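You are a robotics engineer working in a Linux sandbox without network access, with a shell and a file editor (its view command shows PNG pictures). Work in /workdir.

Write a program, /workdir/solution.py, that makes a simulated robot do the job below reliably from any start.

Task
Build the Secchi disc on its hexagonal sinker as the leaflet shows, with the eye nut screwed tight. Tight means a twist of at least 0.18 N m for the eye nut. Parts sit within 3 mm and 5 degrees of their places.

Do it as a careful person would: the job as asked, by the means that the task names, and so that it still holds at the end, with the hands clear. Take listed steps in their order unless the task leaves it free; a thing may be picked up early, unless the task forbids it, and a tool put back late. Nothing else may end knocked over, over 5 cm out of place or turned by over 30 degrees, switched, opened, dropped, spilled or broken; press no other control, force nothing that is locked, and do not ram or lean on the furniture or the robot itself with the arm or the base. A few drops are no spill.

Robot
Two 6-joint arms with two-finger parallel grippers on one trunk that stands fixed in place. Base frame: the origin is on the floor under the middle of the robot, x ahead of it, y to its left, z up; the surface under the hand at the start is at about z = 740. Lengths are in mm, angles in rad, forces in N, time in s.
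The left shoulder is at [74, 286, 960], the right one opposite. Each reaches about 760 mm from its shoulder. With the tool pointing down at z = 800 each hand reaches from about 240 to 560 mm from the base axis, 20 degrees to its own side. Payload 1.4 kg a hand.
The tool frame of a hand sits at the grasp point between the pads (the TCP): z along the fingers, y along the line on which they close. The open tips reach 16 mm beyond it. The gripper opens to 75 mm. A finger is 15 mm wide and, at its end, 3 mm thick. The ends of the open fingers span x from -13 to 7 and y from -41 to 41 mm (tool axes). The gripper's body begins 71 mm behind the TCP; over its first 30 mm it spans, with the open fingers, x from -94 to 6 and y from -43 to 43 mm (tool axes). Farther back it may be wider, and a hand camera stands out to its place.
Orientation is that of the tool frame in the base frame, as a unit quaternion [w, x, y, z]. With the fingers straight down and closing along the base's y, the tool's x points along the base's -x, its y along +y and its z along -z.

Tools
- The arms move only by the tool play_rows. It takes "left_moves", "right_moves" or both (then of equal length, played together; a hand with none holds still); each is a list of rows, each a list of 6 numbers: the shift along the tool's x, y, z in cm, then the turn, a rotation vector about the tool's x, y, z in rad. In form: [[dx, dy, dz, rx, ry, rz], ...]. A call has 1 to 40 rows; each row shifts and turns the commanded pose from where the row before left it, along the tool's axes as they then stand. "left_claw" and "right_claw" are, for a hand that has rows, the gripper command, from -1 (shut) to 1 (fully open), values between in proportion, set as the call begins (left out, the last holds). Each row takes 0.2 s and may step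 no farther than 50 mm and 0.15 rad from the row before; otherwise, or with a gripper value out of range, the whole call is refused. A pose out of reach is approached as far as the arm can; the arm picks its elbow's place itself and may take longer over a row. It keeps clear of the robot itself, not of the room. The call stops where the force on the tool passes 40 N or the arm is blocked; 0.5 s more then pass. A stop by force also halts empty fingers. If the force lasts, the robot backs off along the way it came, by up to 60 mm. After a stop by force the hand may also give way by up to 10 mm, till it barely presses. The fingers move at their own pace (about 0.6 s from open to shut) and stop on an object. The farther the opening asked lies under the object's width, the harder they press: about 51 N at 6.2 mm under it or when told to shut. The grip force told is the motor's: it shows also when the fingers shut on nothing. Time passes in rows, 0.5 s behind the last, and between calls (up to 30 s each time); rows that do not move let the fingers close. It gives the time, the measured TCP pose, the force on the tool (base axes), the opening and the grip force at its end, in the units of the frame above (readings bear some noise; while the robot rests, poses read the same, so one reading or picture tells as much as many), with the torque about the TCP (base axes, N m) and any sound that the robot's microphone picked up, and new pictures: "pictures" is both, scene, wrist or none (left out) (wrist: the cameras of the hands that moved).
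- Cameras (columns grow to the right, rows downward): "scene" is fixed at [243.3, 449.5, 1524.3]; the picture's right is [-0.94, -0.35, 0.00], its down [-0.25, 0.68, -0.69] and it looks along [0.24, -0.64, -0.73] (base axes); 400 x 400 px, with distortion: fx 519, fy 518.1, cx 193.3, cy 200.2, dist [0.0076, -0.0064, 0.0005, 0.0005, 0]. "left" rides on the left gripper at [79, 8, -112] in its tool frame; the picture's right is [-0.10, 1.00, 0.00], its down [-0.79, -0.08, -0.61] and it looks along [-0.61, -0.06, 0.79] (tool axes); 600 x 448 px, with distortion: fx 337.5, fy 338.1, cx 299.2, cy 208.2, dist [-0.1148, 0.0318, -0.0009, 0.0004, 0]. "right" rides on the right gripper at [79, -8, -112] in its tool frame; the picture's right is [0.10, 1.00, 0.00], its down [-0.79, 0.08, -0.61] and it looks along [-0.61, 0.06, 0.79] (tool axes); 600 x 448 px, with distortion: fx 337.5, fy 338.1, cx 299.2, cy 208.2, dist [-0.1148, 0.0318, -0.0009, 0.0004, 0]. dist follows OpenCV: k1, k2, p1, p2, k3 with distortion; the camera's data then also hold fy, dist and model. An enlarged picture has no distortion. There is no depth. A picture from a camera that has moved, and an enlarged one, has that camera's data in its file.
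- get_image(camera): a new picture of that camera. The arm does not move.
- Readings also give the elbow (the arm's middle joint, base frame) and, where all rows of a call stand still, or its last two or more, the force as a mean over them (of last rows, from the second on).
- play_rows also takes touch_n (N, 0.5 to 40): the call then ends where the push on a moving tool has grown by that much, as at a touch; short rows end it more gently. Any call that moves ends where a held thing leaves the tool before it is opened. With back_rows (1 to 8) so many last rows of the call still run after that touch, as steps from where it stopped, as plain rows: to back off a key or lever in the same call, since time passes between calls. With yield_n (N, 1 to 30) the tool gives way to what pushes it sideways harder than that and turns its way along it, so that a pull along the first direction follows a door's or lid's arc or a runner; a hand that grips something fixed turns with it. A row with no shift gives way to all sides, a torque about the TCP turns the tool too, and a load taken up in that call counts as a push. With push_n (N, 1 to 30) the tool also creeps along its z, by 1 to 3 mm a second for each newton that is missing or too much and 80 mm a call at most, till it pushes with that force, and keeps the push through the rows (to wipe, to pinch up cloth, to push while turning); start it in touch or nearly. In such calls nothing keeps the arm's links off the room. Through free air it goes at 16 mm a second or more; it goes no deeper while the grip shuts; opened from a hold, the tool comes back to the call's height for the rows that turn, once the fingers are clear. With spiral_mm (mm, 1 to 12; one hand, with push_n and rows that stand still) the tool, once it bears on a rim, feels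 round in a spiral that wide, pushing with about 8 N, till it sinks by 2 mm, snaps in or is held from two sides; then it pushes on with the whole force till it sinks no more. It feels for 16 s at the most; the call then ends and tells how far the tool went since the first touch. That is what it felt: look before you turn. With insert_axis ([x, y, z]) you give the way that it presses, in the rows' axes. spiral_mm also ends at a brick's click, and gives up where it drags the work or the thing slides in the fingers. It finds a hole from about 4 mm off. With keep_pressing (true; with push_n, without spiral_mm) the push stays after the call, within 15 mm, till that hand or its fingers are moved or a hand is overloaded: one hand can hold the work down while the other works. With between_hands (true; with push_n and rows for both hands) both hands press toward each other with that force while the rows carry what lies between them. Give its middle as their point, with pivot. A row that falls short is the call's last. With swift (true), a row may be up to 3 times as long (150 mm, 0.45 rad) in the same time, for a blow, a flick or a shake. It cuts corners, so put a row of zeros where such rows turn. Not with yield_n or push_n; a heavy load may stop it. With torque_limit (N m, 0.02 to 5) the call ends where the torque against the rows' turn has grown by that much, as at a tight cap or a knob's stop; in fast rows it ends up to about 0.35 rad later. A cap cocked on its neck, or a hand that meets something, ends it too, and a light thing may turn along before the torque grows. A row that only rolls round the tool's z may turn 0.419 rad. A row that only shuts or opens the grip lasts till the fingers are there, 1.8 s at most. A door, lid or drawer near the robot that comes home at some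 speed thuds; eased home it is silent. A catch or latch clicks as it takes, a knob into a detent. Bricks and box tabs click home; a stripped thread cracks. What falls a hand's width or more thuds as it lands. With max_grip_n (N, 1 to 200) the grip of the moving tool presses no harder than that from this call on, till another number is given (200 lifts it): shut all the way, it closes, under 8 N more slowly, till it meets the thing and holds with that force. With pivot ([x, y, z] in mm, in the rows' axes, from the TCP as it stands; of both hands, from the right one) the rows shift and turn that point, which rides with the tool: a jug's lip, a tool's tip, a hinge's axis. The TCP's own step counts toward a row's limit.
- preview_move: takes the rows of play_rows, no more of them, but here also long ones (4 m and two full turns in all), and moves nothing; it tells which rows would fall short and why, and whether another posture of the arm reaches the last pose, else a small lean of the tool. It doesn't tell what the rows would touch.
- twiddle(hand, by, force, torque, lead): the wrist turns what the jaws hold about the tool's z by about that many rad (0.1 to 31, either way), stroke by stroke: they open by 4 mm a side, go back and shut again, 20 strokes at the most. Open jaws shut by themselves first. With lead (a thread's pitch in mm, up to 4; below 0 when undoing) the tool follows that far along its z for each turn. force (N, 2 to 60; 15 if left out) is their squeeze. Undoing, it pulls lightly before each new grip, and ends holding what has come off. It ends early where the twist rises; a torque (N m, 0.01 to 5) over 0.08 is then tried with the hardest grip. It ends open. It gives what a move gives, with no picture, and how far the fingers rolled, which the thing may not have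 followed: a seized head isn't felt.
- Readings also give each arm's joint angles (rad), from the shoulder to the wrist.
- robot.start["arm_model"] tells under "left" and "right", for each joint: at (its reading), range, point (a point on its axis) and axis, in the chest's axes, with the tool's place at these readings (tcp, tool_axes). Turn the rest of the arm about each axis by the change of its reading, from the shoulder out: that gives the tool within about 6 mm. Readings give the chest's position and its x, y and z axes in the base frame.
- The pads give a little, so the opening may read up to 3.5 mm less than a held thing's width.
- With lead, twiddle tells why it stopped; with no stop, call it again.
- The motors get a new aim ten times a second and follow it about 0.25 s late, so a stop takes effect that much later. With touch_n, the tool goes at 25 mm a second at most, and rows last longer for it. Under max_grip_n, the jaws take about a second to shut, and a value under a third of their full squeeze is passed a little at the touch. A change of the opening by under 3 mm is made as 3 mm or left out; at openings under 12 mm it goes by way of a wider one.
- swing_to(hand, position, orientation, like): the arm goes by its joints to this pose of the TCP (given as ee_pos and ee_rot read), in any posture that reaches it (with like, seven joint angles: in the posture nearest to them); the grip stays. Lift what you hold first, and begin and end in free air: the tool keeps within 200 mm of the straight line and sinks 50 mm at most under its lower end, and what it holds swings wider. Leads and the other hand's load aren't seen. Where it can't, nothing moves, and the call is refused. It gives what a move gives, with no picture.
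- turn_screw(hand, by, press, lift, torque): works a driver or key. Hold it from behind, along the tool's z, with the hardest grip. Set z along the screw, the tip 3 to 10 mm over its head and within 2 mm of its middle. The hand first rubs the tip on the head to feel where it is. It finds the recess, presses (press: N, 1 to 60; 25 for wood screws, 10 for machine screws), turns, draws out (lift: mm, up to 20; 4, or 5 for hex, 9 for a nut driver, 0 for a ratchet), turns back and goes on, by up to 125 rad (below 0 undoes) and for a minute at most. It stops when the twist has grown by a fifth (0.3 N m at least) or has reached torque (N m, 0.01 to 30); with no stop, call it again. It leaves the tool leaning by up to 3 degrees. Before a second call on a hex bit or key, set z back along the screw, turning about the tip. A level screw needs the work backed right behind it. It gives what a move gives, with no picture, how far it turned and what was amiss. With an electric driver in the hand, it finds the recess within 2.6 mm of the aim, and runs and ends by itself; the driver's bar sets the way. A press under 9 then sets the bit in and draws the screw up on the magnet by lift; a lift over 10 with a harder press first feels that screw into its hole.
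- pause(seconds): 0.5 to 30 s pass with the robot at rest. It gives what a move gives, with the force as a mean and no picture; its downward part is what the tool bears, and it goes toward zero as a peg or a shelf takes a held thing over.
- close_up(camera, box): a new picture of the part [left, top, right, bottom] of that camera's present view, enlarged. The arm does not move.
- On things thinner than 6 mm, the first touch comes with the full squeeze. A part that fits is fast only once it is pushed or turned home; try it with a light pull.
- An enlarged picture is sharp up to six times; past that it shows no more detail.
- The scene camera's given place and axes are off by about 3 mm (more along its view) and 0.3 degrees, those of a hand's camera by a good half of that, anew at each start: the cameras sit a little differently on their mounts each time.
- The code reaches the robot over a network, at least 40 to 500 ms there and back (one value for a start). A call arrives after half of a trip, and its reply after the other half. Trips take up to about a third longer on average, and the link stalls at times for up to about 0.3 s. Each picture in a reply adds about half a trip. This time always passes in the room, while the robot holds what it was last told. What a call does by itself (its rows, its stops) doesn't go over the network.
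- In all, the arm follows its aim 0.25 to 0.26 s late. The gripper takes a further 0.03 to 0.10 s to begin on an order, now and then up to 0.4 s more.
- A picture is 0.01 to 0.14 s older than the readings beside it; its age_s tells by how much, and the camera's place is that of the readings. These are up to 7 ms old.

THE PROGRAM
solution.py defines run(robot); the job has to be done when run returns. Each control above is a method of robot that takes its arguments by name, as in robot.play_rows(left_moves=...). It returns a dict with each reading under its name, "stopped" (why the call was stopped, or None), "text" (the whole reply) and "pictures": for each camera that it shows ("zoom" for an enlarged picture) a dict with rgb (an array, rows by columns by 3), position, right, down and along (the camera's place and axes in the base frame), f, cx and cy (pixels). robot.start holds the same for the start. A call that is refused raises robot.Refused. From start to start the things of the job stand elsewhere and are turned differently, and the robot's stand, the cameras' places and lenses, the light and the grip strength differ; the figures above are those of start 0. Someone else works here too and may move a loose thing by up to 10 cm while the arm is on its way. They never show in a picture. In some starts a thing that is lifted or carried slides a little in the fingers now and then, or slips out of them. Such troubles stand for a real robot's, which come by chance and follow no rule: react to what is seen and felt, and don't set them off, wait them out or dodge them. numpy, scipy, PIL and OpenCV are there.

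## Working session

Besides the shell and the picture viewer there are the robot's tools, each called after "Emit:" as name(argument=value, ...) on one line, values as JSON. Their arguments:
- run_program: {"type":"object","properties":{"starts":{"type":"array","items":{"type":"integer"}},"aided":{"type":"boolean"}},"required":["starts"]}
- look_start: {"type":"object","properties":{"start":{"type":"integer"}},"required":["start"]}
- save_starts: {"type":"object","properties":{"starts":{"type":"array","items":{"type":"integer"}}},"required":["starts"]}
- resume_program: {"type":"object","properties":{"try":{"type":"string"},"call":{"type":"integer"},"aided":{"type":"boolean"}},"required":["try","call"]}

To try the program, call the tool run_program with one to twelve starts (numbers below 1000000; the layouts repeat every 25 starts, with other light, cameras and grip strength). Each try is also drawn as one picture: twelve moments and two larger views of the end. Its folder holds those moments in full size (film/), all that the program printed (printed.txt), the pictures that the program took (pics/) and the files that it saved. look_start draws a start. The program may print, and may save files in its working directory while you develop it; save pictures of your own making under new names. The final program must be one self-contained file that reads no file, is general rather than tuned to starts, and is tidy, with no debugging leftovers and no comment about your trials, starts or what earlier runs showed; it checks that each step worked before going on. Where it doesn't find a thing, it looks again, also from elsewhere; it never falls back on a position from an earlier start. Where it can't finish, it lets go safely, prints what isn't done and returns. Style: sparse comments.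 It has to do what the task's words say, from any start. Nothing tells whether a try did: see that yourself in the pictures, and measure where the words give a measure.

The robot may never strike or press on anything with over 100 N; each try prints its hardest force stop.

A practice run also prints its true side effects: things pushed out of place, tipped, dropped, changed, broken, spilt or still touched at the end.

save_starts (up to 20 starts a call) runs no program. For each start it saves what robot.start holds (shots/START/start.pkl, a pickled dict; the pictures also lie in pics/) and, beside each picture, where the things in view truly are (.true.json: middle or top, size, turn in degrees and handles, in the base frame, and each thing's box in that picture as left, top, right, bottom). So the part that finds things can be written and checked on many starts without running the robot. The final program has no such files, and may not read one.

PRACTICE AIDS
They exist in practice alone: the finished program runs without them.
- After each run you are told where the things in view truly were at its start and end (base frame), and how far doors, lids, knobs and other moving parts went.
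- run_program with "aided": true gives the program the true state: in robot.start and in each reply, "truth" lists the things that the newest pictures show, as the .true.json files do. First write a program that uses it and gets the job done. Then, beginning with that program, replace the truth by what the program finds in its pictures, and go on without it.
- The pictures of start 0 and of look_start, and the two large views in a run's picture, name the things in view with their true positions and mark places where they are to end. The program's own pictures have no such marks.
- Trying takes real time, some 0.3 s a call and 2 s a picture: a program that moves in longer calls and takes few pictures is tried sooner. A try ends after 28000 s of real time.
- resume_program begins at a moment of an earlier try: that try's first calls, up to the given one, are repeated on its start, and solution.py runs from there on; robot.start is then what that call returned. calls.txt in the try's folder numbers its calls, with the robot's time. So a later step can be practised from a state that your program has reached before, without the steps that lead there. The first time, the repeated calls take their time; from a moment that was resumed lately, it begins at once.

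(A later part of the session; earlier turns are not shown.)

Emit:
run_program(starts=[153,154,147,144,142,143,132,151,173,162], aided=true)

```text
start 153: the program ran to its end; ended at 850 s after 640 calls; force stops 0; side effects: none; picture: runs/024_start153/film.png
truly, at the start (base frame, mm): rubber cushion middle [421.0, -27.0, 752.0], turned 103.0 degrees; rubber cushion middle [404.0, -102.0, 752.0], turned 47.0 degrees; quartered disc middle [492.0, 240.0, 774.0], turned -90.0 degrees; brass collar middle [554.0, -217.0, 744.0], turned -93.0 degrees; eye nut middle [481.0, -28.0, 757.0], turned 155.0 degrees; hexagonal sinker middle [492.0, 30.0, 791.0], turned -90.0 degrees; green work board middle [492.0, 80.0, 757.0], turned -90.0 degrees; secchi disc leaflet middle [703.0, 41.0, 883.0], turned -90.0 degrees
truly, at the end (base frame, mm): rubber cushion middle [492.0, 31.0, 810.0], turned 62.0 degrees; quartered disc middle [491.0, 30.0, 796.0], turned -91.0 degrees; brass collar middle [491.0, 30.0, 818.0], turned -71.0 degrees; eye nut middle [492.0, 30.0, 848.0], turned -88.0 degrees
4.7] [-0.19 -0.9  -1.96]
[596] turn -1.78 12 0.11 7.3 [ 4.3 -4.1 -3.9] [-0.92  0.14 -1.77]
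[600] stroke 7.0 0.02 ERR [0.  0.  0.1] yaw 36.0 tilt 0
[601] turn 0.27 12 0.09 7.0 [ 1.7 -2.  -0.3] [ 0.18 -1.14 -1.  ]
[602] turn -0.08 12 0.13 7.0 [ 5.2 -4.  -0.5] [-0.42 -0.56 -0.85]
[603] turn -0.43 12 0.1 7.0 [ 4.1 -2.  -1.1] [-0.28  0.38 -0.88]
[604] turn -0.78 12 0.09 7.0 [ 0.8 -1.5 -2.4] [-0.71  0.03 -1.18]
[605] turn -1.13 12 0.11 7.0 [-6.7  3.5 -2.8] [-0.52 -0.18 -1.74]
[606] turn -1.48 12 0.08 7.0 [-3.2  1.  -4.5] [-0.2   0.26 -1.61]
[607] turn -1.78 12 0.1 7.0 [-1.7 -0.6 -3.5] [ 0.56  0.22 -1.35]
[611] stroke 7.0 -0.01 ERR [0.  0.  0.5] yaw -145.0 tilt 0
[612] turn 0.27 12 0.11 7.0 [ 6.8 -6.6  1.2] [ 1.   -0.27 -0.01]
[613] turn -0.08 12 0.05 7.0 [ 0.6 -1.1 -2. ] [ 0.41 -1.02 -0.34]
[614] turn -0.43 12 0.11 7.0 [10.2 -6.7 -0.1] [-0.05 -1.49  0.08]
[615] turn -0.78 12 0.11 7.0 [ 4.6 -2.7 -0.2] [ 0.03 -0.73 -0.07]
[616] turn -1.13 12 0.16 7.0 [-8.8  3.  -3.3] [-0.01 -0.76 -1.08]
[617] turn -1.48 12 0.11 7.0 [-7.7  2.5 -4.9] [-0.85 -0.77 -0.93]
[618] turn -1.78 12 0.09 7.0 [-7.1  1.9 -4.7] [-0.81 -0.7  -0.94]
[621] cal left 0 0.05 [ 0.05  0.03 -0.03] [-0.13  0.17  0.02] [1.81 1.91 0.59] 0.68 210.2253159954871
[623] stroke 7.6 -0.03 ERR [0.  0.  0.9] yaw 35.0 tilt 0
[624] turn 0.27 12 0.09 7.6 [ 2.1 -3.4  0.6] [ 1.42 -0.21  0.47]
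[625] turn -0.08 12 0.08 7.6 [ 3.6 -3.4  0.7] [ 1.08 -0.78  0.27]
[626] turn -0.43 12 0.1 7.6 [ 2.7 -2.9  0.4] [ 0.94 -0.73  0.48]
[627] turn -0.78 12 0.15 7.6 [ 1.2 -1.2  0.2] [ 0.06 -1.31  0.04]
[628] turn -1.13 12 0.17 7.8 [-2.7  0.1  0.5] [ 0.24 -1.13 -0.31]
[629] turn -1.48 12 0.4 7.3 [-1.2 -0.6 -1.2] [-0.06 -1.56 -0.1 ]
[630] turn -1.51 22 0.4 7.3 [ 1.9 -3.5  0.8] [ 0.04 -1.29 -0.04]
[631] turn -1.54 27 0.45 7.3 [-0.5 -2.3  0.1] [ 0.02 -1.05 -0.18]
[632] turn -1.57 32 0.44 7.3 [-1.6 -2.   0.1] [ 0.09 -0.96 -0.24]
[633] turn -1.6 37 0.5 7.3 [-2.9 -2.  -0.1] [-0.13 -0.88 -0.23]
[636] travel left [-36.06  23.43 205.71] 30.8 1
[638] cal left 0 0.0 [-0.01 -0.02 -0.12] [ 1.04 -1.37 -0.12] [1.24 1.37 0.61] 0.64 295.6073159039871
[639] measure eye nut 0.89 110 [ -0.02   0.23 107.13] [-0.01  0.01  1.  ] -87.8 ERR [0.  0.2 0.6] yaw -88.0 tilt 0
[639] STEP ['cushion', 'disc', 'cushion', 'collar'] board [492.0, 80.0, 757.0] -90.0 cpu 22
[639] STEP ['cushion', 'disc', 'cushion', 'collar', 'eye nut'] board [492.0, 80.0, 757.0] -90.0 cpu 22
[639] travel left [-242.68  392.27  232.36] 81.6 1
The Secchi disc is built and its eye nut is tight.

start 154: the program ran to its end; ended at 762 s after 570 calls; force stops 0; side effects: none; picture: runs/024_start154/film.png
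truly, at the start (base frame, mm): rubber cushion middle [499.0, -189.0, 752.0], turned -174.0 degrees; rubber cushion middle [389.0, -170.0, 752.0], turned 71.0 degrees; quartered disc middle [492.0, 190.0, 774.0], turned -90.0 degrees; brass collar middle [524.0, -244.0, 749.0], turned 116.0 degrees; eye nut middle [408.0, -237.0, 753.0], turned 33.0 degrees; hexagonal sinker middle [492.0, -20.0, 791.0], turned -90.0 degrees; green work board middle [492.0, 30.0, 757.0], turned -90.0 degrees; secchi disc leaflet middle [698.0, 28.0, 883.0], turned -92.0 degrees
truly, at the end (base frame, mm): rubber cushion middle [492.0, -20.0, 810.0], turned 79.0 degrees; quartered disc middle [491.0, -20.0, 796.0], turned -91.0 degrees; brass collar middle [491.0, -20.0, 818.0], turned -163.0 degrees; eye nut middle [492.0, -20.0, 848.0], turned -99.0 degrees
1  3.22]
[514] turn -0.37 12 0.06 7.6 [-4.7 -2.3  4.6] [ 0.32 -0.97  2.48]
[515] turn -0.59 12 0.04 7.6 [-8.  -5.9  4.9] [ 0.83 -0.66  2.02]
[521] stroke 7.3 0.05 ERR [0.  0.  0.6] yaw 99.0 tilt 0
[522] turn 1.38 12 0.07 7.3 [11.6  4.1  2. ] [-0.02  0.47  4.28]
[523] turn 1.03 12 0.08 7.3 [1.2 0.3 3.4] [0.24 0.79 3.91]
[524] turn 0.68 12 0.09 7.3 [-6.7 -3.8  2.8] [0.38 0.07 3.2 ]
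[525] turn 0.33 12 0.01 7.3 [2.2 2.1 3.6] [ 0.46 -0.08  3.41]
[526] turn -0.02 12 0.01 7.3 [-0.3 -1.3  5.3] [ 1.6  -1.07  3.13]
[527] turn -0.37 12 0.04 7.3 [-3.  -4.   5.5] [0.58 0.21 2.58]
[528] turn -0.59 12 0.03 7.3 [6.8 4.7 6.3] [ 2.14 -1.38  2.88]
[535] stroke 7.3 0.0 ERR [0. 0. 1.] yaw -81.0 tilt 0
[536] turn 1.38 12 0.05 7.3 [3.  1.8 1.7] [0.17 0.74 0.4 ]
[537] turn 1.03 12 0.06 7.3 [4.2 0.6 0.6] [0.43 0.94 0.67]
[538] turn 0.68 12 0.11 7.3 [-1.7 -2.6 -0.1] [0.71 1.04 0.15]
[539] turn 0.33 12 0.1 7.3 [1.8 0.2 0.4] [ 1.17 -0.09  0.25]
[540] turn -0.02 12 0.06 7.3 [-0.6 -1.8  0.8] [1.18 0.03 0.08]
[541] turn -0.37 12 0.04 7.3 [-2.5 -2.8 -0.7] [ 0.75 -0.34 -0.03]
[542] turn -0.59 12 -0.01 7.3 [3.5 2.  0.5] [ 0.88 -0.29  0.44]
[547] stroke 7.6 -0.01 ERR [0.  0.  0.4] yaw 99.0 tilt 0
[548] turn 1.38 12 0.04 7.6 [4.4 1.3 2.4] [-0.43 -0.44  4.21]
[549] turn 1.03 12 0.09 7.6 [-11.3  -7.2   0.9] [-0.78  1.    3.76]
[550] turn 0.68 12 0.06 7.6 [-5.5 -3.   2.3] [-0.71 -0.25  3.39]
[551] turn 0.33 12 0.09 7.6 [-6.5 -4.8  3.2] [-0.52  0.24  3.32]
[552] turn -0.02 12 0.08 7.6 [-6.7 -5.2  4.6] [ 0.13 -0.34  3.02]
[553] turn -0.37 12 0.11 7.6 [-11.3  -8.5   4.1] [-0.28  0.33  2.41]
[554] turn -0.59 12 0.07 7.6 [-12.4  -8.5   5. ] [ 0.49 -0.26  2.23]
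[557] cal right 0 0.05 [-0.11  0.12 -0.06] [ 0.32 -0.35 -1.05] [1.82 1.92 0.65] 0.66 206.6880114254888
[561] stroke 7.6 -0.01 ERR [0.  0.  0.8] yaw -81.0 tilt 0
[562] turn 1.38 12 0.45 7.3 [4.4 0.4 1.6] [-0.32  0.7   0.57]
[563] turn 1.35 22 0.53 7.3 [ 2.6 -0.2  0.7] [-0.07  0.46  0.33]
[566] travel right [-48.37 -30.71 198.03] 37.2 1
[568] cal right 0 0.0 [-0.06 -0.06  0.13] [-1.14  0.39  0.22] [1.1  1.29 0.57] 0.67 300.63431610178384
[569] measure eye nut 0.93 112 [ -0.78  -0.56 107.43] [-0.02 -0.01  1.  ] 81.1 ERR [-0.7 -0.5  0.9] yaw -99.0 tilt 0
[569] STEP ['cushion', 'disc', 'cushion', 'collar'] board [492.0, 30.0, 757.0] -90.0 cpu 21
[569] STEP ['cushion', 'disc', 'cushion', 'collar', 'eye nut'] board [492.0, 30.0, 757.0] -90.0 cpu 21
[569] travel right [-244.45 -416.43  230.77] 80.1 1
The Secchi disc is built and its eye nut is tight.

start 147: the program ran to its end; ended at 843 s after 520 calls; force stops 0; side effects: none; picture: runs/024_start147/film.png
truly, at the start (base frame, mm): rubber cushion middle [452.0, -28.0, 752.0], turned -115.0 degrees; rubber cushion middle [491.0, 146.0, 752.0], turned -139.0 degrees; quartered disc middle [492.0, 290.0, 774.0], turned -90.0 degrees; brass collar middle [509.0, -133.0, 752.0], turned -166.0 degrees; eye nut middle [390.0, -42.0, 752.0], turned 67.0 degrees; green work board middle [492.0, 130.0, 757.0], turned -90.0 degrees; hexagonal sinker middle [492.0, 80.0, 791.0], turned -90.0 degrees; secchi disc leaflet middle [691.0, 46.0, 883.0], turned -90.0 degrees
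truly, at the end (base frame, mm): rubber cushion middle [492.0, 80.0, 810.0], turned -104.0 degrees; quartered disc middle [492.0, 80.0, 796.0], turned -93.0 degrees; brass collar middle [492.0, 79.0, 818.0], turned -145.0 degrees; eye nut middle [492.0, 80.0, 848.0], turned 21.0 degrees; green work board middle [492.0, 130.0, 757.0], turned -90.0 degrees
 7.5 -0.05 ERR [0.  0.  0.6] yaw -139.0 tilt 0
[476] turn 0.38 12 0.08 7.5 [ 3.4 -2.8  0.9] [ 0.26  0.21 -0.18]
[477] turn 0.03 12 0.09 7.5 [ 3.2 -1.4  0.7] [-0.14 -0.27 -0.36]
[478] turn -0.32 12 0.07 7.5 [-1.3  1.2  0. ] [-0.41 -0.89 -0.29]
[479] turn -0.67 12 0.12 7.5 [ 1.4  0.4 -0.1] [-0.39 -0.25 -0.26]
[480] turn -1.02 12 0.11 7.5 [-0.6  0.   0.3] [-0.32 -0.4  -0.56]
[481] turn -1.37 12 0.13 7.5 [-4.1  0.3 -0.3] [-0.44 -0.38 -0.81]
[482] turn -1.67 12 0.05 7.5 [-9.2  2.5 -1.2] [-0.54 -0.51 -1.09]
[486] stroke 7.5 0.01 ERR [0. 0. 1.] yaw 41.0 tilt 0
[487] turn 0.38 12 0.14 7.5 [ 4.3 -3.3  0.3] [-0.07  0.64 -0.35]
[488] turn 0.03 12 0.14 7.5 [ 5.7 -3.8  0.3] [-0.84 -0.16 -0.45]
[489] turn -0.32 12 0.1 7.5 [ 6.2 -4.8  1.1] [-0.46  0.59 -0.23]
[490] turn -0.67 12 0.09 7.5 [ 1.  -0.8  0.4] [-1.09 -0.14 -0.67]
[491] turn -1.02 12 0.13 7.5 [-8.2  2.6 -0.3] [-0.49  0.3  -1.3 ]
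[492] turn -1.37 12 0.16 7.5 [ 7.2 -3.2  0.5] [-0.25  0.13 -0.51]
[493] turn -1.67 12 0.09 7.5 [-0.3 -0.6 -0.1] [-0.25  0.01 -0.98]
[497] stroke 7.5 -0.01 ERR [0.  0.  0.4] yaw -139.0 tilt 0
[498] turn 0.38 12 0.12 7.5 [ 7.5 -5.1  0.9] [-0.27  0.74  0.05]
[499] turn 0.03 12 0.11 7.5 [-6.1  3.7  0.8] [-1.62 -0.96 -0.79]
[500] turn -0.32 12 0.17 7.5 [ 6.7 -3.5  1.8] [-0.97  0.3  -0.12]
[501] turn -0.67 12 0.07 7.5 [ 2.7 -1.   0.7] [-0.88  0.66 -0.28]
[502] turn -1.02 12 0.13 7.5 [-1.8  1.6 -0.5] [-1.13  0.52 -0.84]
[503] turn -1.37 12 0.06 7.5 [ 1.5 -0.5  0.2] [-0.22  0.52 -0.45]
[504] turn -1.67 12 0.07 7.5 [-7.   1.8 -1. ] [ 0.1   0.39 -0.94]
[507] cal left 0 0.05 [-0.08  0.02  0.02] [0.23 0.1  0.15] [1.79 1.93 0.58] 0.71 217.67819871921097
[509] stroke 7.1 0.02 ERR [0.  0.  0.8] yaw 43.0 tilt 0
[510] turn 0.38 12 0.42 7.5 [ 2.6 -2.6  1.3] [0.45 0.51 0.43]
[511] turn 0.35 22 0.46 7.5 [ 4.8 -3.4  1.5] [0.74 1.27 0.6 ]
[512] turn 0.32 27 0.49 7.5 [ 2.1 -2.3  2.1] [0.46 0.47 0.15]
[513] turn 0.29 32 0.53 7.5 [ 2.  -2.6  1.6] [ 0.16 -0.07  0.26]
[516] travel left [-38.4   19.35 205.57] 35.3 1
[518] cal left 0 0.0 [ 0.02 -0.03 -0.06] [-1.1   0.37 -0.57] [1.23 1.41 0.59] 0.66 294.5888870082096
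[519] measure eye nut 0.93 110 [  0.38   0.46 106.55] [-0.  0.  1.] 20.9 ERR [0.4 0.5 0.1] yaw 21.0 tilt 0
[519] STEP ['cushion', 'disc', 'cushion', 'collar'] board [492.0, 130.0, 757.0] -90.0 cpu 19
[519] STEP ['cushion', 'disc', 'cushion', 'collar', 'eye nut'] board [492.0, 130.0, 757.0] -90.0 cpu 19
[519] travel left [-244.41  352.78  232.46] 82.3 1
The Secchi disc is built and its eye nut is tight.

start 144: the program ran to its end; ended at 814 s after 611 calls; force stops 0; side effects: none; picture: runs/024_start144/film.png
truly, at the start (base frame, mm): rubber cushion middle [568.0, -216.0, 744.0], turned -77.0 degrees; rubber cushion middle [481.0, -61.0, 752.0], turned 31.0 degrees; quartered disc middle [492.0, 240.0, 774.0], turned -90.0 degrees; brass collar middle [487.0, -194.0, 749.0], turned 117.0 degrees; eye nut middle [396.0, -198.0, 750.0], turned 91.0 degrees; hexagonal sinker middle [492.0, 30.0, 791.0], turned -90.0 degrees; green work board middle [492.0, 80.0, 757.0], turned -90.0 degrees; secchi disc leaflet middle [695.0, 42.0, 883.0], turned -89.0 degrees
truly, at the end (base frame, mm): rubber cushion middle [492.0, 30.0, 810.0], turned -75.0 degrees; quartered disc middle [491.0, 30.0, 796.0], turned -91.0 degrees; brass collar middle [492.0, 30.0, 818.0], turned -115.0 degrees; eye nut middle [492.0, 30.0, 848.0], turned -89.0 degrees
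62 -2.    0.01]
[564] turn -1.78 12 0.09 7.3 [-12.2   4.8  -0.1] [-0.47 -2.54 -0.19]
[571] stroke 7.3 -0.02 ERR [0.  0.  0.2] yaw 35.0 tilt 0
[572] turn 0.27 12 0.06 7.3 [ 2.6 -3.4  2.2] [-0.91  0.77  2.63]
[573] turn -0.08 12 0.06 7.3 [ 1.3 -0.9  3.3] [0.36 0.47 2.41]
[574] turn -0.43 12 0.12 7.3 [ 3.4 -3.2  5.7] [-0.16 -0.02  2.12]
[575] turn -0.78 12 0.12 7.3 [-4.1  1.7  4.4] [-1.07 -0.71  1.3 ]
[576] turn -1.13 12 0.08 7.3 [-3.7  2.8  4.7] [-0.65 -1.36  1.22]
[577] turn -1.48 12 0.07 7.3 [-6.5  3.1  1.8] [-0.02 -1.29  1.06]
[578] turn -1.78 12 0.08 7.3 [-7.2  1.1  1.9] [ 0.07 -1.33  0.81]
[582] stroke 7.3 -0.03 ERR [0.  0.  0.6] yaw -145.0 tilt 0
[583] turn 0.27 12 0.09 7.3 [-8.4  5.  -1.7] [-1.04  0.82 -2.61]
[584] turn -0.08 12 0.09 7.3 [-4.3  3.1 -2.7] [-0.52  0.39 -2.51]
[585] turn -0.43 12 0.12 7.3 [ 1.6 -3.2 -0.6] [-0.94  0.56 -2.06]
[586] turn -0.78 12 0.07 7.3 [-4.   1.9 -4.1] [-0.2   0.39 -2.05]
[587] turn -1.13 12 0.1 7.3 [-3.7  2.6 -4.6] [-0.57  0.14 -2.34]
[588] turn -1.48 12 0.15 7.3 [ 6.5 -4.6 -6.1] [ 0.38 -0.53 -1.54]
[589] turn -1.78 12 0.11 7.3 [10.2 -5.1 -4.2] [ 1.32 -0.95 -1.33]
[592] cal left 0 0.05 [-0.01  0.05  0.05] [-0.1  -0.04  0.33] [1.82 1.91 0.6 ] 0.65 205.88931054657053
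[594] stroke 7.3 -0.02 ERR [0. 0. 1.] yaw 36.0 tilt 0
[595] turn 0.27 12 0.11 7.3 [ 6.2 -3.8  1.5] [ 0.17  0.39 -1.17]
[596] turn -0.08 12 0.05 7.3 [-7.4  5.1 -1.7] [ 0.38  0.55 -1.74]
[597] turn -0.43 12 0.12 7.3 [ 7.1 -5.4  1. ] [ 0.01 -0.91 -0.73]
[598] turn -0.78 12 0.12 7.3 [-6.9  4.4 -5.3] [ 0.06 -0.45 -1.57]
[599] turn -1.13 12 0.16 7.3 [ 6.3 -4.3 -1.1] [-0.2  -1.6  -0.68]
[600] turn -1.48 12 0.45 7.3 [-12.2   3.3  -3.7] [-0.37 -2.02 -2.07]
[601] turn -1.51 22 0.35 7.3 [-1.7 -0.8 -4.4] [-0.27 -2.07 -1.54]
[602] turn -1.54 27 0.36 7.3 [ 1.6 -3.9 -2.2] [-0.27 -1.7  -1.15]
[603] turn -1.57 32 0.41 7.3 [-2.  -2.4 -4.5] [-0.67 -1.43 -1.22]
[604] turn -1.6 37 0.58 7.3 [-9.8  1.5 -5.1] [-0.35 -1.1  -1.31]
[607] travel left [-47.85  31.52 198.32] 44.1 1
[609] cal left 0 0.0 [-0.03 -0.02 -0.17] [-0.28 -0.5  -0.42] [1.39 1.43 0.6 ] 0.62 275.5728090234021
[610] measure eye nut 0.9 117 [ -0.35   0.67 107.35] [-0.01  0.01  1.  ] -88.9 ERR [-0.3  0.6  0.9] yaw -89.0 tilt 0
[610] STEP ['cushion', 'disc', 'cushion', 'collar'] board [492.0, 80.0, 757.0] -90.0 cpu 21
[610] STEP ['cushion', 'disc', 'cushion', 'collar', 'eye nut'] board [492.0, 80.0, 757.0] -90.0 cpu 21
[610] travel left [-240.28  391.4   233.51] 79.6 1
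The Secchi disc is built and its eye nut is tight.

start 142: the program ran to its end; ended at 774 s after 560 calls; force stops 0; side effects: none; picture: runs/024_start142/film.png
truly, at the start (base frame, mm): rubber cushion middle [482.0, -1.0, 752.0], turned 74.0 degrees; rubber cushion middle [384.0, 56.0, 751.0], turned 55.0 degrees; quartered disc middle [492.0, 140.0, 774.0], turned -90.0 degrees; brass collar middle [544.0, -310.0, 744.0], turned 96.0 degrees; eye nut middle [388.0, -290.0, 752.0], turned 124.0 degrees; hexagonal sinker middle [492.0, -70.0, 791.0], turned -90.0 degrees; green work board middle [492.0, -20.0, 757.0], turned -90.0 degrees; clipboard middle [550.0, 750.0, 859.0], turned -90.0 degrees
truly, at the end (base frame, mm): rubber cushion middle [493.0, -70.0, 810.0], turned 76.0 degrees; quartered disc middle [492.0, -70.0, 796.0], turned -93.0 degrees; brass collar middle [492.0, -70.0, 818.0], turned -174.0 degrees; eye nut middle [492.0, -70.0, 848.0], turned -110.0 degrees
0.13 7.6 [-5.8 -2.6  0.3] [-0.28 -1.02 -0.84]
[512] turn 0.28 12 0.12 7.6 [-9.1 -5.7  0.6] [-0.44 -0.19 -1.05]
[513] turn -0.07 12 0.1 7.6 [2.9 1.2 0.1] [ 0.47 -1.34 -0.89]
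[514] turn -0.42 12 0.12 7.6 [-9.  -9.7 -1.2] [-0.19 -0.1  -1.5 ]
[515] turn -0.72 12 0.12 7.6 [-9.5 -7.9 -1.9] [ 0.23 -0.55 -1.17]
[519] stroke 7.6 -0.02 ERR [0.  0.  2.1] yaw -84.0 tilt 0
[520] turn 1.33 12 0.1 7.6 [8.6 2.1 1.7] [-1.1  -1.06  0.42]
[521] turn 0.98 12 0.07 7.6 [-1.9 -1.9  0.3] [-1.35 -0.71 -0.36]
[522] turn 0.63 12 0.1 7.6 [-0.7 -1.7  2.3] [-1.46 -0.41 -0.37]
[523] turn 0.28 12 0.08 7.6 [-2.5 -2.6  1.4] [-0.93 -0.39 -0.66]
[524] turn -0.07 12 0.07 7.6 [-1.4 -0.4  1.1] [-0.27 -0.55 -0.64]
[525] turn -0.42 12 0.05 7.6 [-4.7 -4.1 -0.4] [-0.38 -0.1  -0.71]
[526] turn -0.72 12 0.06 7.6 [-5.4 -4.3 -0.5] [ 0.04  0.18 -0.81]
[531] stroke 7.8 0.02 ERR [0.  0.  1.5] yaw 96.0 tilt 0
[532] turn 1.33 12 0.1 7.8 [6.6 3.  1.3] [-0.41  0.43 -1.36]
[533] turn 0.98 12 0.08 7.8 [ 0.2 -0.1 -0.4] [-0.24 -0.24 -1.86]
[534] turn 0.63 12 0.05 7.8 [2.5 0.4 0.5] [ 0.24 -0.53 -1.76]
[535] turn 0.28 12 0.07 7.8 [-2.5 -1.4 -1.2] [ 0.17 -0.2  -1.45]
[536] turn -0.07 12 0.04 7.8 [1.1 0.7 0.2] [ 0.86 -0.78 -1.54]
[537] turn -0.42 12 0.07 7.8 [-1.6 -3.2 -4. ] [ 0.32 -0.64 -1.67]
[538] turn -0.72 12 0.09 7.8 [ 2.4  0.2 -3.5] [ 0.65 -0.45 -1.3 ]
[541] cal right 0 0.05 [-0.    0.1   0.04] [ 0.24  0.19 -0.48] [1.79 1.94 0.57] 0.65 204.4207831807637
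[546] stroke 7.2 0.07 ERR [0.  0.  1.9] yaw -83.0 tilt 0
[547] turn 1.33 12 0.32 7.2 [-2.9 -2.2  0.4] [-0.97 -0.02 -0.05]
[548] turn 1.3 22 0.35 7.2 [ 1.1 -1.  -0.1] [-1.11  0.48  0.01]
[549] turn 1.27 27 0.4 7.2 [ 0.7 -1.3  1.4] [-1.05  0.46 -0.04]
[550] turn 1.24 32 0.43 7.2 [0.7 0.3 0.1] [-0.86  0.34 -0.05]
[551] turn 1.21 37 0.39 7.2 [ 2.2 -0.5  2.5] [-0.83  0.09 -0.04]
[552] turn 1.18 42 0.48 7.2 [ 2.2 -1.2  2.1] [-0.61 -0.25 -0.11]
[553] turn 1.15 47 0.58 7.2 [-0.4 -1.7  0.5] [-0.56 -0.28 -0.01]
[556] travel right [-38.08 -19.97 206.74] 35.7 1
[558] cal right 0 0.0 [-0.08 -0.02  0.1 ] [-0.79 -0.18 -0.19] [1.02 1.27 0.58] 0.67 304.17983428589014
[559] measure eye nut 0.91 102 [ -0.81  -0.71 107.57] [-0.01 -0.01  1.  ] 69.9 ERR [-0.7 -0.6  1.1] yaw -110.0 tilt 0
[559] STEP ['cushion', 'disc', 'cushion', 'collar'] board [492.0, -20.0, 757.0] -90.0 cpu 26
[559] STEP ['cushion', 'disc', 'cushion', 'collar', 'eye nut'] board [492.0, -20.0, 757.0] -90.0 cpu 26
[559] travel right [-243.92 -362.65  232.03] 84.1 1
The Secchi disc is built and its eye nut is tight.

start 143: the program ran to its end; ended at 722 s after 560 calls; force stops 0; side effects: none; picture: runs/024_start143/film.png
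truly, at the start (base frame, mm): rubber cushion middle [433.0, -129.0, 750.0], turned 112.0 degrees; rubber cushion middle [484.0, -7.0, 752.0], turned -173.0 degrees; quartered disc middle [542.0, 140.0, 774.0], turned -90.0 degrees; brass collar middle [495.0, -133.0, 752.0], turned -174.0 degrees; eye nut middle [421.0, -270.0, 749.0], turned -6.0 degrees; hexagonal sinker middle [542.0, -70.0, 791.0], turned -90.0 degrees; green work board middle [542.0, -20.0, 757.0], turned -90.0 degrees; secchi disc leaflet middle [745.0, -96.0, 883.0], turned -93.0 degrees
truly, at the end (base frame, mm): rubber cushion middle [542.0, -70.0, 810.0], turned 136.0 degrees; quartered disc middle [541.0, -70.0, 796.0], turned -90.0 degrees; brass collar middle [541.0, -71.0, 818.0], turned -180.0 degrees; eye nut middle [541.0, -70.0, 848.0], turned -101.0 degrees
 [-7.3 -5.3 -3.1] [ 0.3   0.8  -0.76]
[513] turn -0.45 12 -0.02 7.1 [ 5.1  3.4 -1.8] [ 1.78 -1.33 -0.48]
[514] turn -0.75 12 0.07 7.1 [-5.1 -4.4 -3.3] [ 1.    1.   -1.31]
[518] stroke 7.1 -0.02 ERR [-1.   0.   0.8] yaw 94.0 tilt 0
[519] turn 1.3 12 0.1 7.1 [6.1 2.8 0.5] [ 0.19 -0.69 -2.45]
[520] turn 0.95 12 0.05 7.1 [ 4.   1.6 -0.1] [ 0.44  0.5  -2.16]
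[521] turn 0.6 12 0.15 7.1 [11.9  4.3 -1.5] [-0.71  0.27 -1.67]
[522] turn 0.25 12 0.14 7.1 [ 8.9  4.4 -3. ] [ 0.6  -0.35 -1.91]
[523] turn -0.1 12 0.11 7.1 [-3.6 -2.3 -3.6] [-0.28  0.58 -2.48]
[524] turn -0.45 12 0.1 7.1 [-4.5 -4.7 -4.5] [ 0.43  0.93 -2.49]
[525] turn -0.75 12 -0.03 7.1 [12.   8.1 -1.5] [ 1.71  1.   -1.82]
[529] stroke 7.1 -0.05 ERR [-1.   0.   1.2] yaw -86.0 tilt 0
[530] turn 1.3 12 0.05 7.1 [5.5 1.6 0.8] [ 0.3  -0.19 -2.26]
[531] turn 0.95 12 0.14 7.1 [-4.1 -2.6 -1.7] [ 0.55  0.77 -2.17]
[532] turn 0.6 12 0.13 7.1 [ 7.8  3.6 -1.4] [ 0.27 -0.14 -1.56]
[533] turn 0.25 12 0.1 7.1 [ 8.5  4.1 -4.4] [ 0.6  -1.04 -1.33]
[534] turn -0.1 12 0.05 7.1 [11.2  5.2 -3.3] [ 1.2  -0.01 -1.46]
[535] turn -0.45 12 0.11 7.1 [-7.5 -6.6 -6. ] [ 0.43  0.92 -2.5 ]
[536] turn -0.75 12 0.08 7.1 [-7.6 -6.9 -6.2] [ 0.7   0.2  -2.68]
[541] stroke 7.1 -0.07 ERR [-1.   0.   0.6] yaw 94.0 tilt 0
[542] turn 1.3 12 0.07 7.1 [4.4 1.5 0.3] [ 0.3  -0.78 -1.85]
[543] turn 0.95 12 0.06 7.1 [ 2.   1.3 -0.8] [ 0.64  0.09 -1.36]
[544] turn 0.6 12 0.07 7.1 [ 1.9  1.  -1.3] [ 0.38  0.55 -1.83]
[545] turn 0.25 12 0.12 7.1 [-1.1 -0.9 -3.5] [-0.68  0.52 -1.93]
[546] turn -0.1 12 0.12 7.1 [-5.  -3.7 -3.9] [ 0.02  0.77 -1.96]
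[547] turn -0.45 12 0.05 7.1 [-4.6 -3.9 -5. ] [ 0.82  0.32 -2.09]
[548] turn -0.75 12 0.04 7.1 [-4.9 -3.9 -5.2] [ 0.62  0.89 -2.3 ]
[551] cal right 0 0.05 [ 0.04  0.02 -0.04] [ 0.03 -0.34 -0.53] [1.79 1.96 0.59] 0.69 201.97066217402087
[552] stroke 7.3 0.04 ERR [-1.  0.  1.] yaw -85.0 tilt 0
[553] turn 1.3 12 0.69 7.6 [ 4.4  1.4 -0.7] [ 1.16  0.22 -2.66]
[556] travel right [-51.72 -24.66 198.28] 35.7 1
[558] cal right 0 0.0 [-0.03  0.05 -0.07] [-0.12  0.62  0.39] [1.1  1.38 0.57] 0.7 298.40250166455087
[559] measure eye nut 0.91 115 [ -1.69  -0.7  107.74] [-0.02 -0.01  1.  ] 79.0 ERR [-1.6 -0.6  1.2] yaw -101.0 tilt 0
[559] STEP ['cushion', 'disc', 'cushion', 'collar'] board [541.0, -20.0, 757.0] -90.0 cpu 23
[559] STEP ['cushion', 'disc', 'cushion', 'collar', 'eye nut'] board [541.0, -20.0, 757.0] -90.0 cpu 23
[559] travel right [-292.15 -357.55  231.41] 79.0 1
The Secchi disc is built and its eye nut is tight.

start 132: the program ran to its end; ended at 1695 s after 1084 calls; force stops 0; side effects: none; picture: runs/024_start132/film.png
truly, at the start (base frame, mm): rubber cushion middle [515.0, -152.0, 752.0], turned -153.0 degrees; rubber cushion middle [384.0, -173.0, 751.0], turned 89.0 degrees; quartered disc middle [492.0, 190.0, 774.0], turned -90.0 degrees; brass collar middle [493.0, 66.0, 752.0], turned -103.0 degrees; eye nut middle [411.0, -253.0, 752.0], turned -21.0 degrees; hexagonal sinker middle [492.0, -20.0, 791.0], turned -90.0 degrees; green work board middle [492.0, 30.0, 757.0], turned -90.0 degrees; secchi disc leaflet middle [690.0, 34.0, 883.0], turned -89.0 degrees
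truly, at the end (base frame, mm): rubber cushion middle [492.0, -20.0, 810.0], turned 110.0 degrees; quartered disc middle [492.0, -20.0, 796.0], turned -94.0 degrees; brass collar middle [492.0, -20.0, 818.0], turned -151.0 degrees; eye nut middle [492.0, -20.0, 848.0], turned -112.0 degrees
.62 12 0.09 7.6 [-6.5 -5.5  0.5] [0.22 0.07 0.33]
[1037] stroke 7.5 0.0 ERR [0.  0.  1.9] yaw -79.0 tilt 0
[1038] turn 1.43 12 0.08 7.5 [4.3 1.3 1. ] [-0.13 -0.1   1.43]
[1039] turn 1.08 12 0.06 7.5 [-0.8 -0.8  0.9] [ 0.07 -0.59  1.18]
[1040] turn 0.73 12 0.07 7.5 [5.9 2.3 0.1] [-0.31 -0.59  1.05]
[1041] turn 0.38 12 0.06 7.5 [-5.  -3.4  0.2] [-0.24 -0.42  0.53]
[1042] turn 0.03 12 0.11 7.5 [-9.3 -8.6 -1. ] [-0.34 -0.15 -0.01]
[1043] turn -0.32 12 0.06 7.5 [-1.9 -2.   0.3] [-0.14 -0.11  0.45]
[1044] turn -0.62 12 0.08 7.5 [-4.5 -5.1  0.1] [ 0.21 -0.15 -0.09]
[1050] stroke 7.6 -0.07 ERR [0.  0.  1.3] yaw 101.0 tilt 0
[1051] turn 1.43 12 0.08 7.5 [4.4 1.9 3.4] [0.06 0.74 3.16]
[1052] turn 1.08 12 0.08 7.5 [2.9 0.3 3.4] [0.27 0.34 2.57]
[1053] turn 0.73 12 0.13 7.5 [-3.4 -2.   4.3] [0.57 0.24 2.24]
[1054] turn 0.38 12 0.09 7.5 [-3.9 -2.2  2.3] [ 0.82 -0.66  1.77]
[1055] turn 0.03 12 0.04 7.5 [-5.9 -5.   1.8] [0.76 0.09 1.73]
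[1056] turn -0.32 12 0.1 7.5 [-7.9 -5.8  0.7] [ 1.55 -1.2   1.36]
[1057] turn -0.62 12 0.12 7.5 [7.7 5.8 4.9] [ 2.36 -1.39  1.67]
[1060] cal right 0 0.05 [-0.01  0.05  0.03] [ 0.2  -0.16 -0.44] [1.82 1.92 0.57] 0.69 202.61453962315207
[1066] stroke 7.6 0.05 ERR [0.  0.  1.7] yaw -78.0 tilt 0
[1067] turn 1.43 12 0.3 8.2 [3.7 2.5 1.7] [0.1 0.  1.6]
[1068] turn 1.4 22 0.38 7.3 [ 2.8 -0.4  1.3] [-0.02  0.19  1.35]
[1069] turn 1.37 27 0.4 7.3 [4.8 2.  2.2] [ 0.17 -0.11  1.44]
[1070] turn 1.34 32 0.36 7.3 [2.8 0.5 1.4] [-0.05  0.07  1.12]
[1071] turn 1.31 37 0.45 7.3 [ 1.3 -1.9  0.6] [-0.16 -0.04  1.43]
[1072] turn 1.28 42 0.44 7.3 [ 1.9 -0.5  1.4] [-0.08 -0.04  1.44]
[1073] turn 1.25 47 0.39 7.2 [3.9 0.5 2.5] [0.   0.05 1.23]
[1074] turn 1.22 52 0.38 7.2 [ 2.  -0.7  2.5] [-0.1   0.11  1.17]
[1075] turn 1.19 57 0.34 7.2 [4.3 0.  4.9] [-0.02 -0.02  0.98]
[1076] turn 1.16 62 0.4 7.2 [ 1.8 -0.5  3.9] [-0.13  0.02  0.98]
[1077] turn 1.13 67 0.55 7.3 [-0.1 -2.2  2.6] [-0.26 -0.13  0.6 ]
[1080] travel right [-47.88 -31.48 199.  ] 35.9 1
[1082] cal right 0 0.0 [-0.1  -0.02  0.14] [-0.68  0.04  0.44] [1.05 1.21 0.55] 0.69 296.4542135869132
[1083] measure eye nut 0.91 107 [ -1.24  -1.29 108.  ] [-0.02 -0.02  1.  ] 68.6 ERR [-1.1 -1.2  1.5] yaw -112.0 tilt 0
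[1083] STEP ['cushion', 'disc', 'cushion', 'collar'] board [492.0, 30.0, 757.0] -90.0 cpu 55
[1083] STEP ['cushion', 'disc', 'cushion', 'collar', 'eye nut'] board [492.0, 30.0, 757.0] -90.0 cpu 55
[1083] travel right [-243.71 -408.94  233.51] 79.0 1
The Secchi disc is built and its eye nut is tight.

start 151: the program ran to its end; ended at 824 s after 501 calls; force stops 0; side effects: none; picture: runs/024_start151/film.png
truly, at the start (base frame, mm): rubber cushion middle [465.0, -197.0, 752.0], turned -29.0 degrees; rubber cushion middle [440.0, 65.0, 752.0], turned 110.0 degrees; quartered disc middle [492.0, 190.0, 774.0], turned -90.0 degrees; brass collar middle [396.0, -196.0, 752.0], turned 22.0 degrees; eye nut middle [484.0, -79.0, 757.0], turned -130.0 degrees; green work board middle [492.0, 30.0, 757.0], turned -90.0 degrees; hexagonal sinker middle [492.0, -20.0, 791.0], turned -90.0 degrees; secchi disc leaflet middle [699.0, 5.0, 883.0], turned -92.0 degrees
truly, at the end (base frame, mm): rubber cushion middle [492.0, -20.0, 810.0], turned -6.0 degrees; quartered disc middle [491.0, -20.0, 796.0], turned -90.0 degrees; brass collar middle [492.0, -20.0, 818.0], turned 46.0 degrees; eye nut middle [492.0, -20.0, 848.0], turned -166.0 degrees
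.27]
[451] turn -1.57 12 0.06 7.6 [-13.4   5.3  -5.9] [ 1.31  2.32 -2.07]
[452] turn -1.79 12 0.1 7.6 [-16.6   6.3  -5.7] [ 0.42  1.38 -2.26]
[455] stroke 7.6 0.01 ERR [ 1.   0.  -0.1] yaw 30.0 tilt 0
[456] turn 0.18 12 0.11 7.6 [-0.2 -0.5  0.5] [ 0.39  0.13 -1.91]
[457] turn -0.17 12 0.08 7.6 [ 4.  -2.9  0.7] [ 0.22 -0.67 -1.92]
[458] turn -0.52 12 0.07 7.6 [ 0.9 -0.6 -0.2] [ 0.1  -1.5  -2.55]
[459] turn -0.87 12 0.08 7.6 [-1.7 -0.1 -3.6] [-0.57 -0.25 -2.27]
[460] turn -1.22 12 0.12 7.6 [-9.   3.7 -5.7] [ 0.12 -0.6  -2.51]
[461] turn -1.57 12 0.08 7.6 [-5.1  1.7 -5.1] [ 0.32 -0.73 -2.32]
[462] turn -1.79 12 0.1 7.6 [-14.    4.9  -6.2] [ 0.3   0.02 -2.76]
[466] stroke 7.6 -0.01 ERR [0.  0.  0.3] yaw -150.0 tilt 0
[467] turn 0.18 12 0.06 7.6 [ 8.9 -9.9 -2. ] [ 0.72  0.11 -2.05]
[468] turn -0.17 12 0.06 7.6 [ 4.9 -4.2 -1.4] [-0.48 -1.36 -2.23]
[469] turn -0.52 12 0.12 7.6 [ 3.8 -3.3 -2.4] [ 0.2  -0.48 -2.63]
[470] turn -0.87 12 0.07 7.6 [-0.7  0.  -4.1] [-0.56 -0.16 -2.58]
[471] turn -1.22 12 0.15 7.6 [-4.5  0.2 -4.7] [-0.28 -0.31 -2.6 ]
[472] turn -1.57 12 0.09 7.6 [-4.4  0.7 -5.1] [ 0.14 -0.13 -2.62]
[473] turn -1.79 12 0.07 7.6 [-15.2   5.5  -7.2] [ 0.66 -0.11 -3.03]
[480] stroke 7.3 -0.03 ERR [ 0.   0.  -0.3] yaw 31.0 tilt 0
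[481] turn 0.18 12 0.05 7.3 [ 0.3 -0.8  1.5] [ 0.38 -0.2   1.15]
[482] turn -0.17 12 0.09 7.3 [-3.6  2.7  2.1] [ 0.31 -0.59  0.57]
[483] turn -0.52 12 0.08 7.3 [ 0.4 -0.8  0.9] [ 0.16 -0.61  0.88]
[484] turn -0.87 12 0.08 7.3 [-3.   1.6  0.6] [ 0.02 -0.56  0.52]
[485] turn -1.22 12 0.11 7.3 [-9.6  4.2 -0.7] [ 0.25 -0.6   0.14]
[486] turn -1.57 12 0.13 7.3 [-10.2   5.4   0.6] [ 0.04 -0.84  0.06]
[487] turn -1.79 12 0.08 7.3 [-4.8  0.7  0.1] [-0.06 -0.24  0.29]
[490] cal left 0 0.05 [ 0.01  0.07 -0.  ] [ 0.    0.03 -0.06] [1.85 1.93 0.61] 0.73 193.61281168342316
[493] stroke 7.6 0.02 ERR [0.  0.  0.1] yaw -149.0 tilt 0
[494] turn 0.18 12 0.52 7.9 [ 2.8 -4.7  1.5] [ 0.09 -0.33 -0.72]
[497] travel left [-46.27  33.8  197.39] 32.5 1
[499] cal left 0 0.0 [-0.08  0.   -0.13] [-0.5  -0.24 -0.35] [1.41 1.44 0.59] 0.73 278.152771745574
[500] measure eye nut 0.92 118 [ -0.25   0.63 107.03] [-0.01  0.    1.  ] 14.9 ERR [-0.2  0.6  0.5] yaw -166.0 tilt 0
[500] STEP ['cushion', 'disc', 'cushion', 'collar'] board [492.0, 30.0, 757.0] -90.0 cpu 20
[500] STEP ['cushion', 'disc', 'cushion', 'collar', 'eye nut'] board [492.0, 30.0, 757.0] -90.0 cpu 20
[500] travel left [-245.42  450.95  232.75] 73.7 1
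The Secchi disc is built and its eye nut is tight.

start 173: the program ran to its end; ended at 846 s after 521 calls; force stops 0; side effects: none; picture: runs/024_start173/film.png
truly, at the start (base frame, mm): rubber cushion middle [535.0, -207.0, 752.0], turned 120.0 degrees; rubber cushion middle [509.0, -265.0, 744.0], turned 175.0 degrees; quartered disc middle [592.0, 190.0, 774.0], turned -90.0 degrees; brass collar middle [490.0, -144.0, 752.0], turned 135.0 degrees; eye nut middle [514.0, -74.0, 757.0], turned 145.0 degrees; hexagonal sinker middle [592.0, -20.0, 791.0], turned -90.0 degrees; green work board middle [592.0, 30.0, 757.0], turned -90.0 degrees
truly, at the end (base frame, mm): rubber cushion middle [591.0, -20.0, 810.0], turned -169.0 degrees; quartered disc middle [591.0, -20.0, 796.0], turned -91.0 degrees; brass collar middle [591.0, -20.0, 818.0], turned 136.0 degrees; eye nut middle [591.0, -20.0, 848.0], turned 73.0 degrees
1 7.2 [ -8.6 -11.9  -0.4] [ 0.34 -0.72 -0.09]
[484] turn -0.6 12 0.04 7.2 [ 9.4  8.8 -0.4] [ 0.96 -0.8   1.08]
[488] STOPPED stopped in row 1 (right hand): the held thing left the tool; the commanded pose is now the measured one
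[488] stroke 13.3 -0.11 ERR [0.  0.  0.5] yaw 102.0 tilt 0
[489] turn 1.53 22 0.04 7.6 [5.4 0.4 0.4] [-0.57  0.79 -2.6 ]
[490] turn 1.18 12 0.11 7.9 [6.3 2.6 0.5] [ 0.5  -0.36 -2.12]
[491] turn 0.83 12 0.05 7.9 [11.   4.9 -3.2] [ 0.38 -1.17 -1.07]
[492] turn 0.48 12 0.14 7.9 [3.5 1.4 0.4] [-0.26  0.14 -2.03]
[493] turn 0.13 12 0.02 7.9 [-1.4 -0.3  1.2] [-2.83 -1.09 -0.97]
[494] turn -0.22 12 0.19 7.9 [-5.7 -7.4  0.9] [-1.86  1.38 -1.15]
[495] turn -0.57 12 0.09 7.9 [ 6.1  7.2 -0.2] [ 1.89 -0.5  -1.3 ]
[496] turn -0.6 12 0.06 7.9 [-3.8 -6.4 -1.5] [ 0.26 -0.77 -1.97]
[500] STOPPED stopped in row 1 (right hand): the held thing left the tool; the commanded pose is now the measured one
[500] stroke 16.6 0.02 ERR [ 0.   0.  -0.1] yaw -72.0 tilt 0
[501] turn 1.53 22 0.07 7.6 [ 1.4  0.6 -0.3] [-0.72 -0.27 -3.67]
[502] turn 1.18 12 0.09 7.6 [ 6.3  2.1 -0.3] [ 0.01  0.04 -2.94]
[503] turn 0.83 12 0.09 7.6 [ 3.8  1.5 -1. ] [ 0.27 -0.3  -2.88]
[504] turn 0.48 12 0.13 7.6 [ 0.7 -0.4  0.6] [-0.55 -0.16 -2.81]
[505] turn 0.13 12 0.15 7.6 [-0.8 -1.6 -0.8] [-3.35 -1.1  -1.68]
[506] turn -0.22 12 0.12 7.6 [-1.8 -1.3  0.8] [-3.24  1.46 -1.42]
[507] turn -0.57 12 0.08 7.6 [-9.5 -9.7 -0.3] [-0.59  1.07 -2.  ]
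[508] turn -0.6 12 0.12 7.6 [ 9.1 10.4 -0.7] [-0.27  0.49 -1.  ]
[511] cal right 0 0.05 [ 0.03  0.1  -0.37] [-0.3   0.14 -0.38] [1.82 2.06 0.61] 0.59 137.74790532509388
[511] cal right 1 0.05 [ 0.03  0.1  -0.37] [-0.3   0.18 -0.38] [1.82 2.06 0.61] 0.59 137.74801992100146
[511] cal right 1 1.0 [ 0.02  0.02 -1.07] [-0.23  0.15 -0.39] [30.05 30.06  0.61] 0.6 136.67672037862405
[513] stroke 7.6 0.09 ERR [0.  0.  0.3] yaw 90.0 tilt 0
[514] turn 1.21 12 0.6 7.9 [ 9.8  1.  -1.2] [-0.56  0.24 -2.79]
[517] travel right [-62.06 -33.06 188.03] 25.2 1
[519] cal right 0 0.0 [-0.06 -0.02  0.29] [ 0.52 -0.89 -0.1 ] [1.15 1.58 0.59] 0.72 291.3421159374632
[520] measure eye nut 0.92 116 [ -0.57  -0.65 106.57] [-0.02 -0.02  1.  ] 73.6 ERR [-0.4 -0.5  0.1] yaw 73.0 tilt 0
[520] STEP ['cushion', 'disc', 'cushion', 'collar'] board [591.0, 30.0, 757.0] -90.0 cpu 18
[520] STEP ['cushion', 'disc', 'cushion', 'collar', 'eye nut'] board [591.0, 30.0, 757.0] -90.0 cpu 18
[520] travel right [-340.25 -411.23  231.67] 84.3 1
The Secchi disc is built and its eye nut is tight.

start 162: the program ran to its end; ended at 812 s after 632 calls; force stops 0; side effects: none; picture: runs/024_start162/film.png
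truly, at the start (base frame, mm): rubber cushion middle [563.0, -143.0, 749.0], turned -68.0 degrees; rubber cushion middle [445.0, -169.0, 744.0], turned -43.0 degrees; quartered disc middle [492.0, 290.0, 774.0], turned -90.0 degrees; brass collar middle [397.0, -77.0, 752.0], turned 81.0 degrees; eye nut middle [437.0, 16.0, 757.0], turned 78.0 degrees; hexagonal sinker middle [492.0, 80.0, 791.0], turned -90.0 degrees; green work board middle [492.0, 130.0, 757.0], turned -90.0 degrees
truly, at the end (base frame, mm): rubber cushion middle [491.0, 80.0, 810.0], turned -25.0 degrees; quartered disc middle [491.0, 80.0, 796.0], turned -90.0 degrees; brass collar middle [491.0, 80.0, 818.0], turned 102.0 degrees; eye nut middle [492.0, 80.0, 848.0], turned 101.0 degrees; green work board middle [492.0, 130.0, 757.0], turned -90.0 degrees
 [ 0.45  0.56 -1.64]
[588] turn -1.03 12 0.14 7.2 [ 6.5 -3.  -3.5] [ 0.29 -0.69 -1.  ]
[589] turn -1.38 12 0.08 7.2 [-3.8  1.3 -5.1] [ 0.79  0.03 -1.64]
[590] turn -1.68 12 0.11 7.2 [-11.6   3.2  -6.1] [-0.11  0.16 -1.72]
[594] stroke 7.0 0.03 ERR [0. 0. 0.] yaw -138.0 tilt 0
[595] turn 0.37 12 0.1 7.0 [ 2.4 -1.7  2.1] [-0.14  0.44 -0.13]
[596] turn 0.02 12 0.14 7.0 [ 7.3 -5.3  1. ] [-0.02  0.16  0.3 ]
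[597] turn -0.33 12 0.12 7.0 [ 7.7 -5.4 -0.2] [0.05 1.43 0.11]
[598] turn -0.68 12 0.11 7.0 [ 1.6 -1.2  1. ] [-0.04  0.94 -0.08]
[599] turn -1.03 12 0.07 7.0 [-7.3  4.1  0.2] [ 0.19  0.39 -0.56]
[600] turn -1.38 12 0.08 7.0 [-5.7  1.1  0.2] [ 1.2   0.52 -0.72]
[601] turn -1.68 12 0.07 7.0 [ 6.6 -3.3 -0.1] [ 0.97 -0.83 -0.26]
[605] stroke 7.2 0.04 ERR [0.  0.  0.4] yaw 42.0 tilt 0
[606] turn 0.37 12 0.09 7.2 [ 4.  -2.8 -1. ] [-0.15  0.38 -1.94]
[607] turn 0.02 12 0.12 7.2 [-0.8 -0.3 -1.4] [-0.02  0.77 -2.25]
[608] turn -0.33 12 0.1 7.2 [ 8.5 -4.5 -2.3] [ 0.17  0.85 -1.28]
[609] turn -0.68 12 0.11 7.2 [-7.6  2.7 -4.9] [-0.03  1.37 -2.29]
[610] turn -1.03 12 0.14 7.2 [-8.8  4.  -7. ] [ 0.21  0.22 -2.25]
[611] turn -1.38 12 0.13 7.2 [ 6.1 -2.6 -4.1] [ 1.29  1.02 -1.42]
[612] turn -1.68 12 0.06 7.2 [-9.9  3.3 -6.3] [ 0.41  0.16 -2.11]
[615] cal left 0 0.05 [-0.07  0.   -0.02] [-0.04  0.31  0.3 ] [1.79 1.92 0.59] 0.68 222.03108363942098
[617] stroke 7.2 0.02 ERR [0.  0.  0.8] yaw -139.0 tilt 0
[618] turn 0.37 12 0.11 7.2 [ 2.6 -1.5 -0.7] [ 0.92 -0.14 -1.88]
[619] turn 0.02 12 0.16 7.2 [ 3.6 -3.4 -0.4] [ 0.64 -0.7  -1.61]
[620] turn -0.33 12 0.13 7.2 [-2.8  1.2 -4.2] [ 0.6   0.29 -1.67]
[621] turn -0.68 12 0.06 7.2 [ 5.4 -3.2 -5.4] [ 0.49  0.31 -1.01]
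[622] turn -1.03 12 0.15 7.2 [10.2 -4.1 -1.3] [ 0.75 -2.01 -1.05]
[623] turn -1.38 12 0.43 7.4 [ 5.4 -3.7 -4. ] [ 0.97 -0.49 -0.94]
[624] turn -1.41 22 0.4 7.4 [-1.7 -0.7 -4.7] [ 0.83  0.07 -1.48]
[625] turn -1.44 27 0.5 7.4 [-1.8 -1.7 -4.7] [ 0.28  0.53 -1.43]
[628] travel left [-38.11  19.93 205.63] 37.2 1
[630] cal left 0 0.0 [-0.03  0.01 -0.18] [ 0.9  -0.1  -0.02] [1.11 1.31 0.61] 0.72 300.49080395773944
[631] measure eye nut 0.92 110 [ -0.25   0.53 106.92] [-0.01  0.01  1.  ] -79.0 ERR [-0.2  0.5  0.4] yaw 101.0 tilt 0
[631] STEP ['cushion', 'disc', 'cushion', 'collar'] board [492.0, 130.0, 757.0] -90.0 cpu 20
[631] STEP ['cushion', 'disc', 'cushion', 'collar', 'eye nut'] board [492.0, 130.0, 757.0] -90.0 cpu 20
[631] travel left [-242.19  345.81  232.93] 79.5 1
The Secchi disc is built and its eye nut is tight.
```

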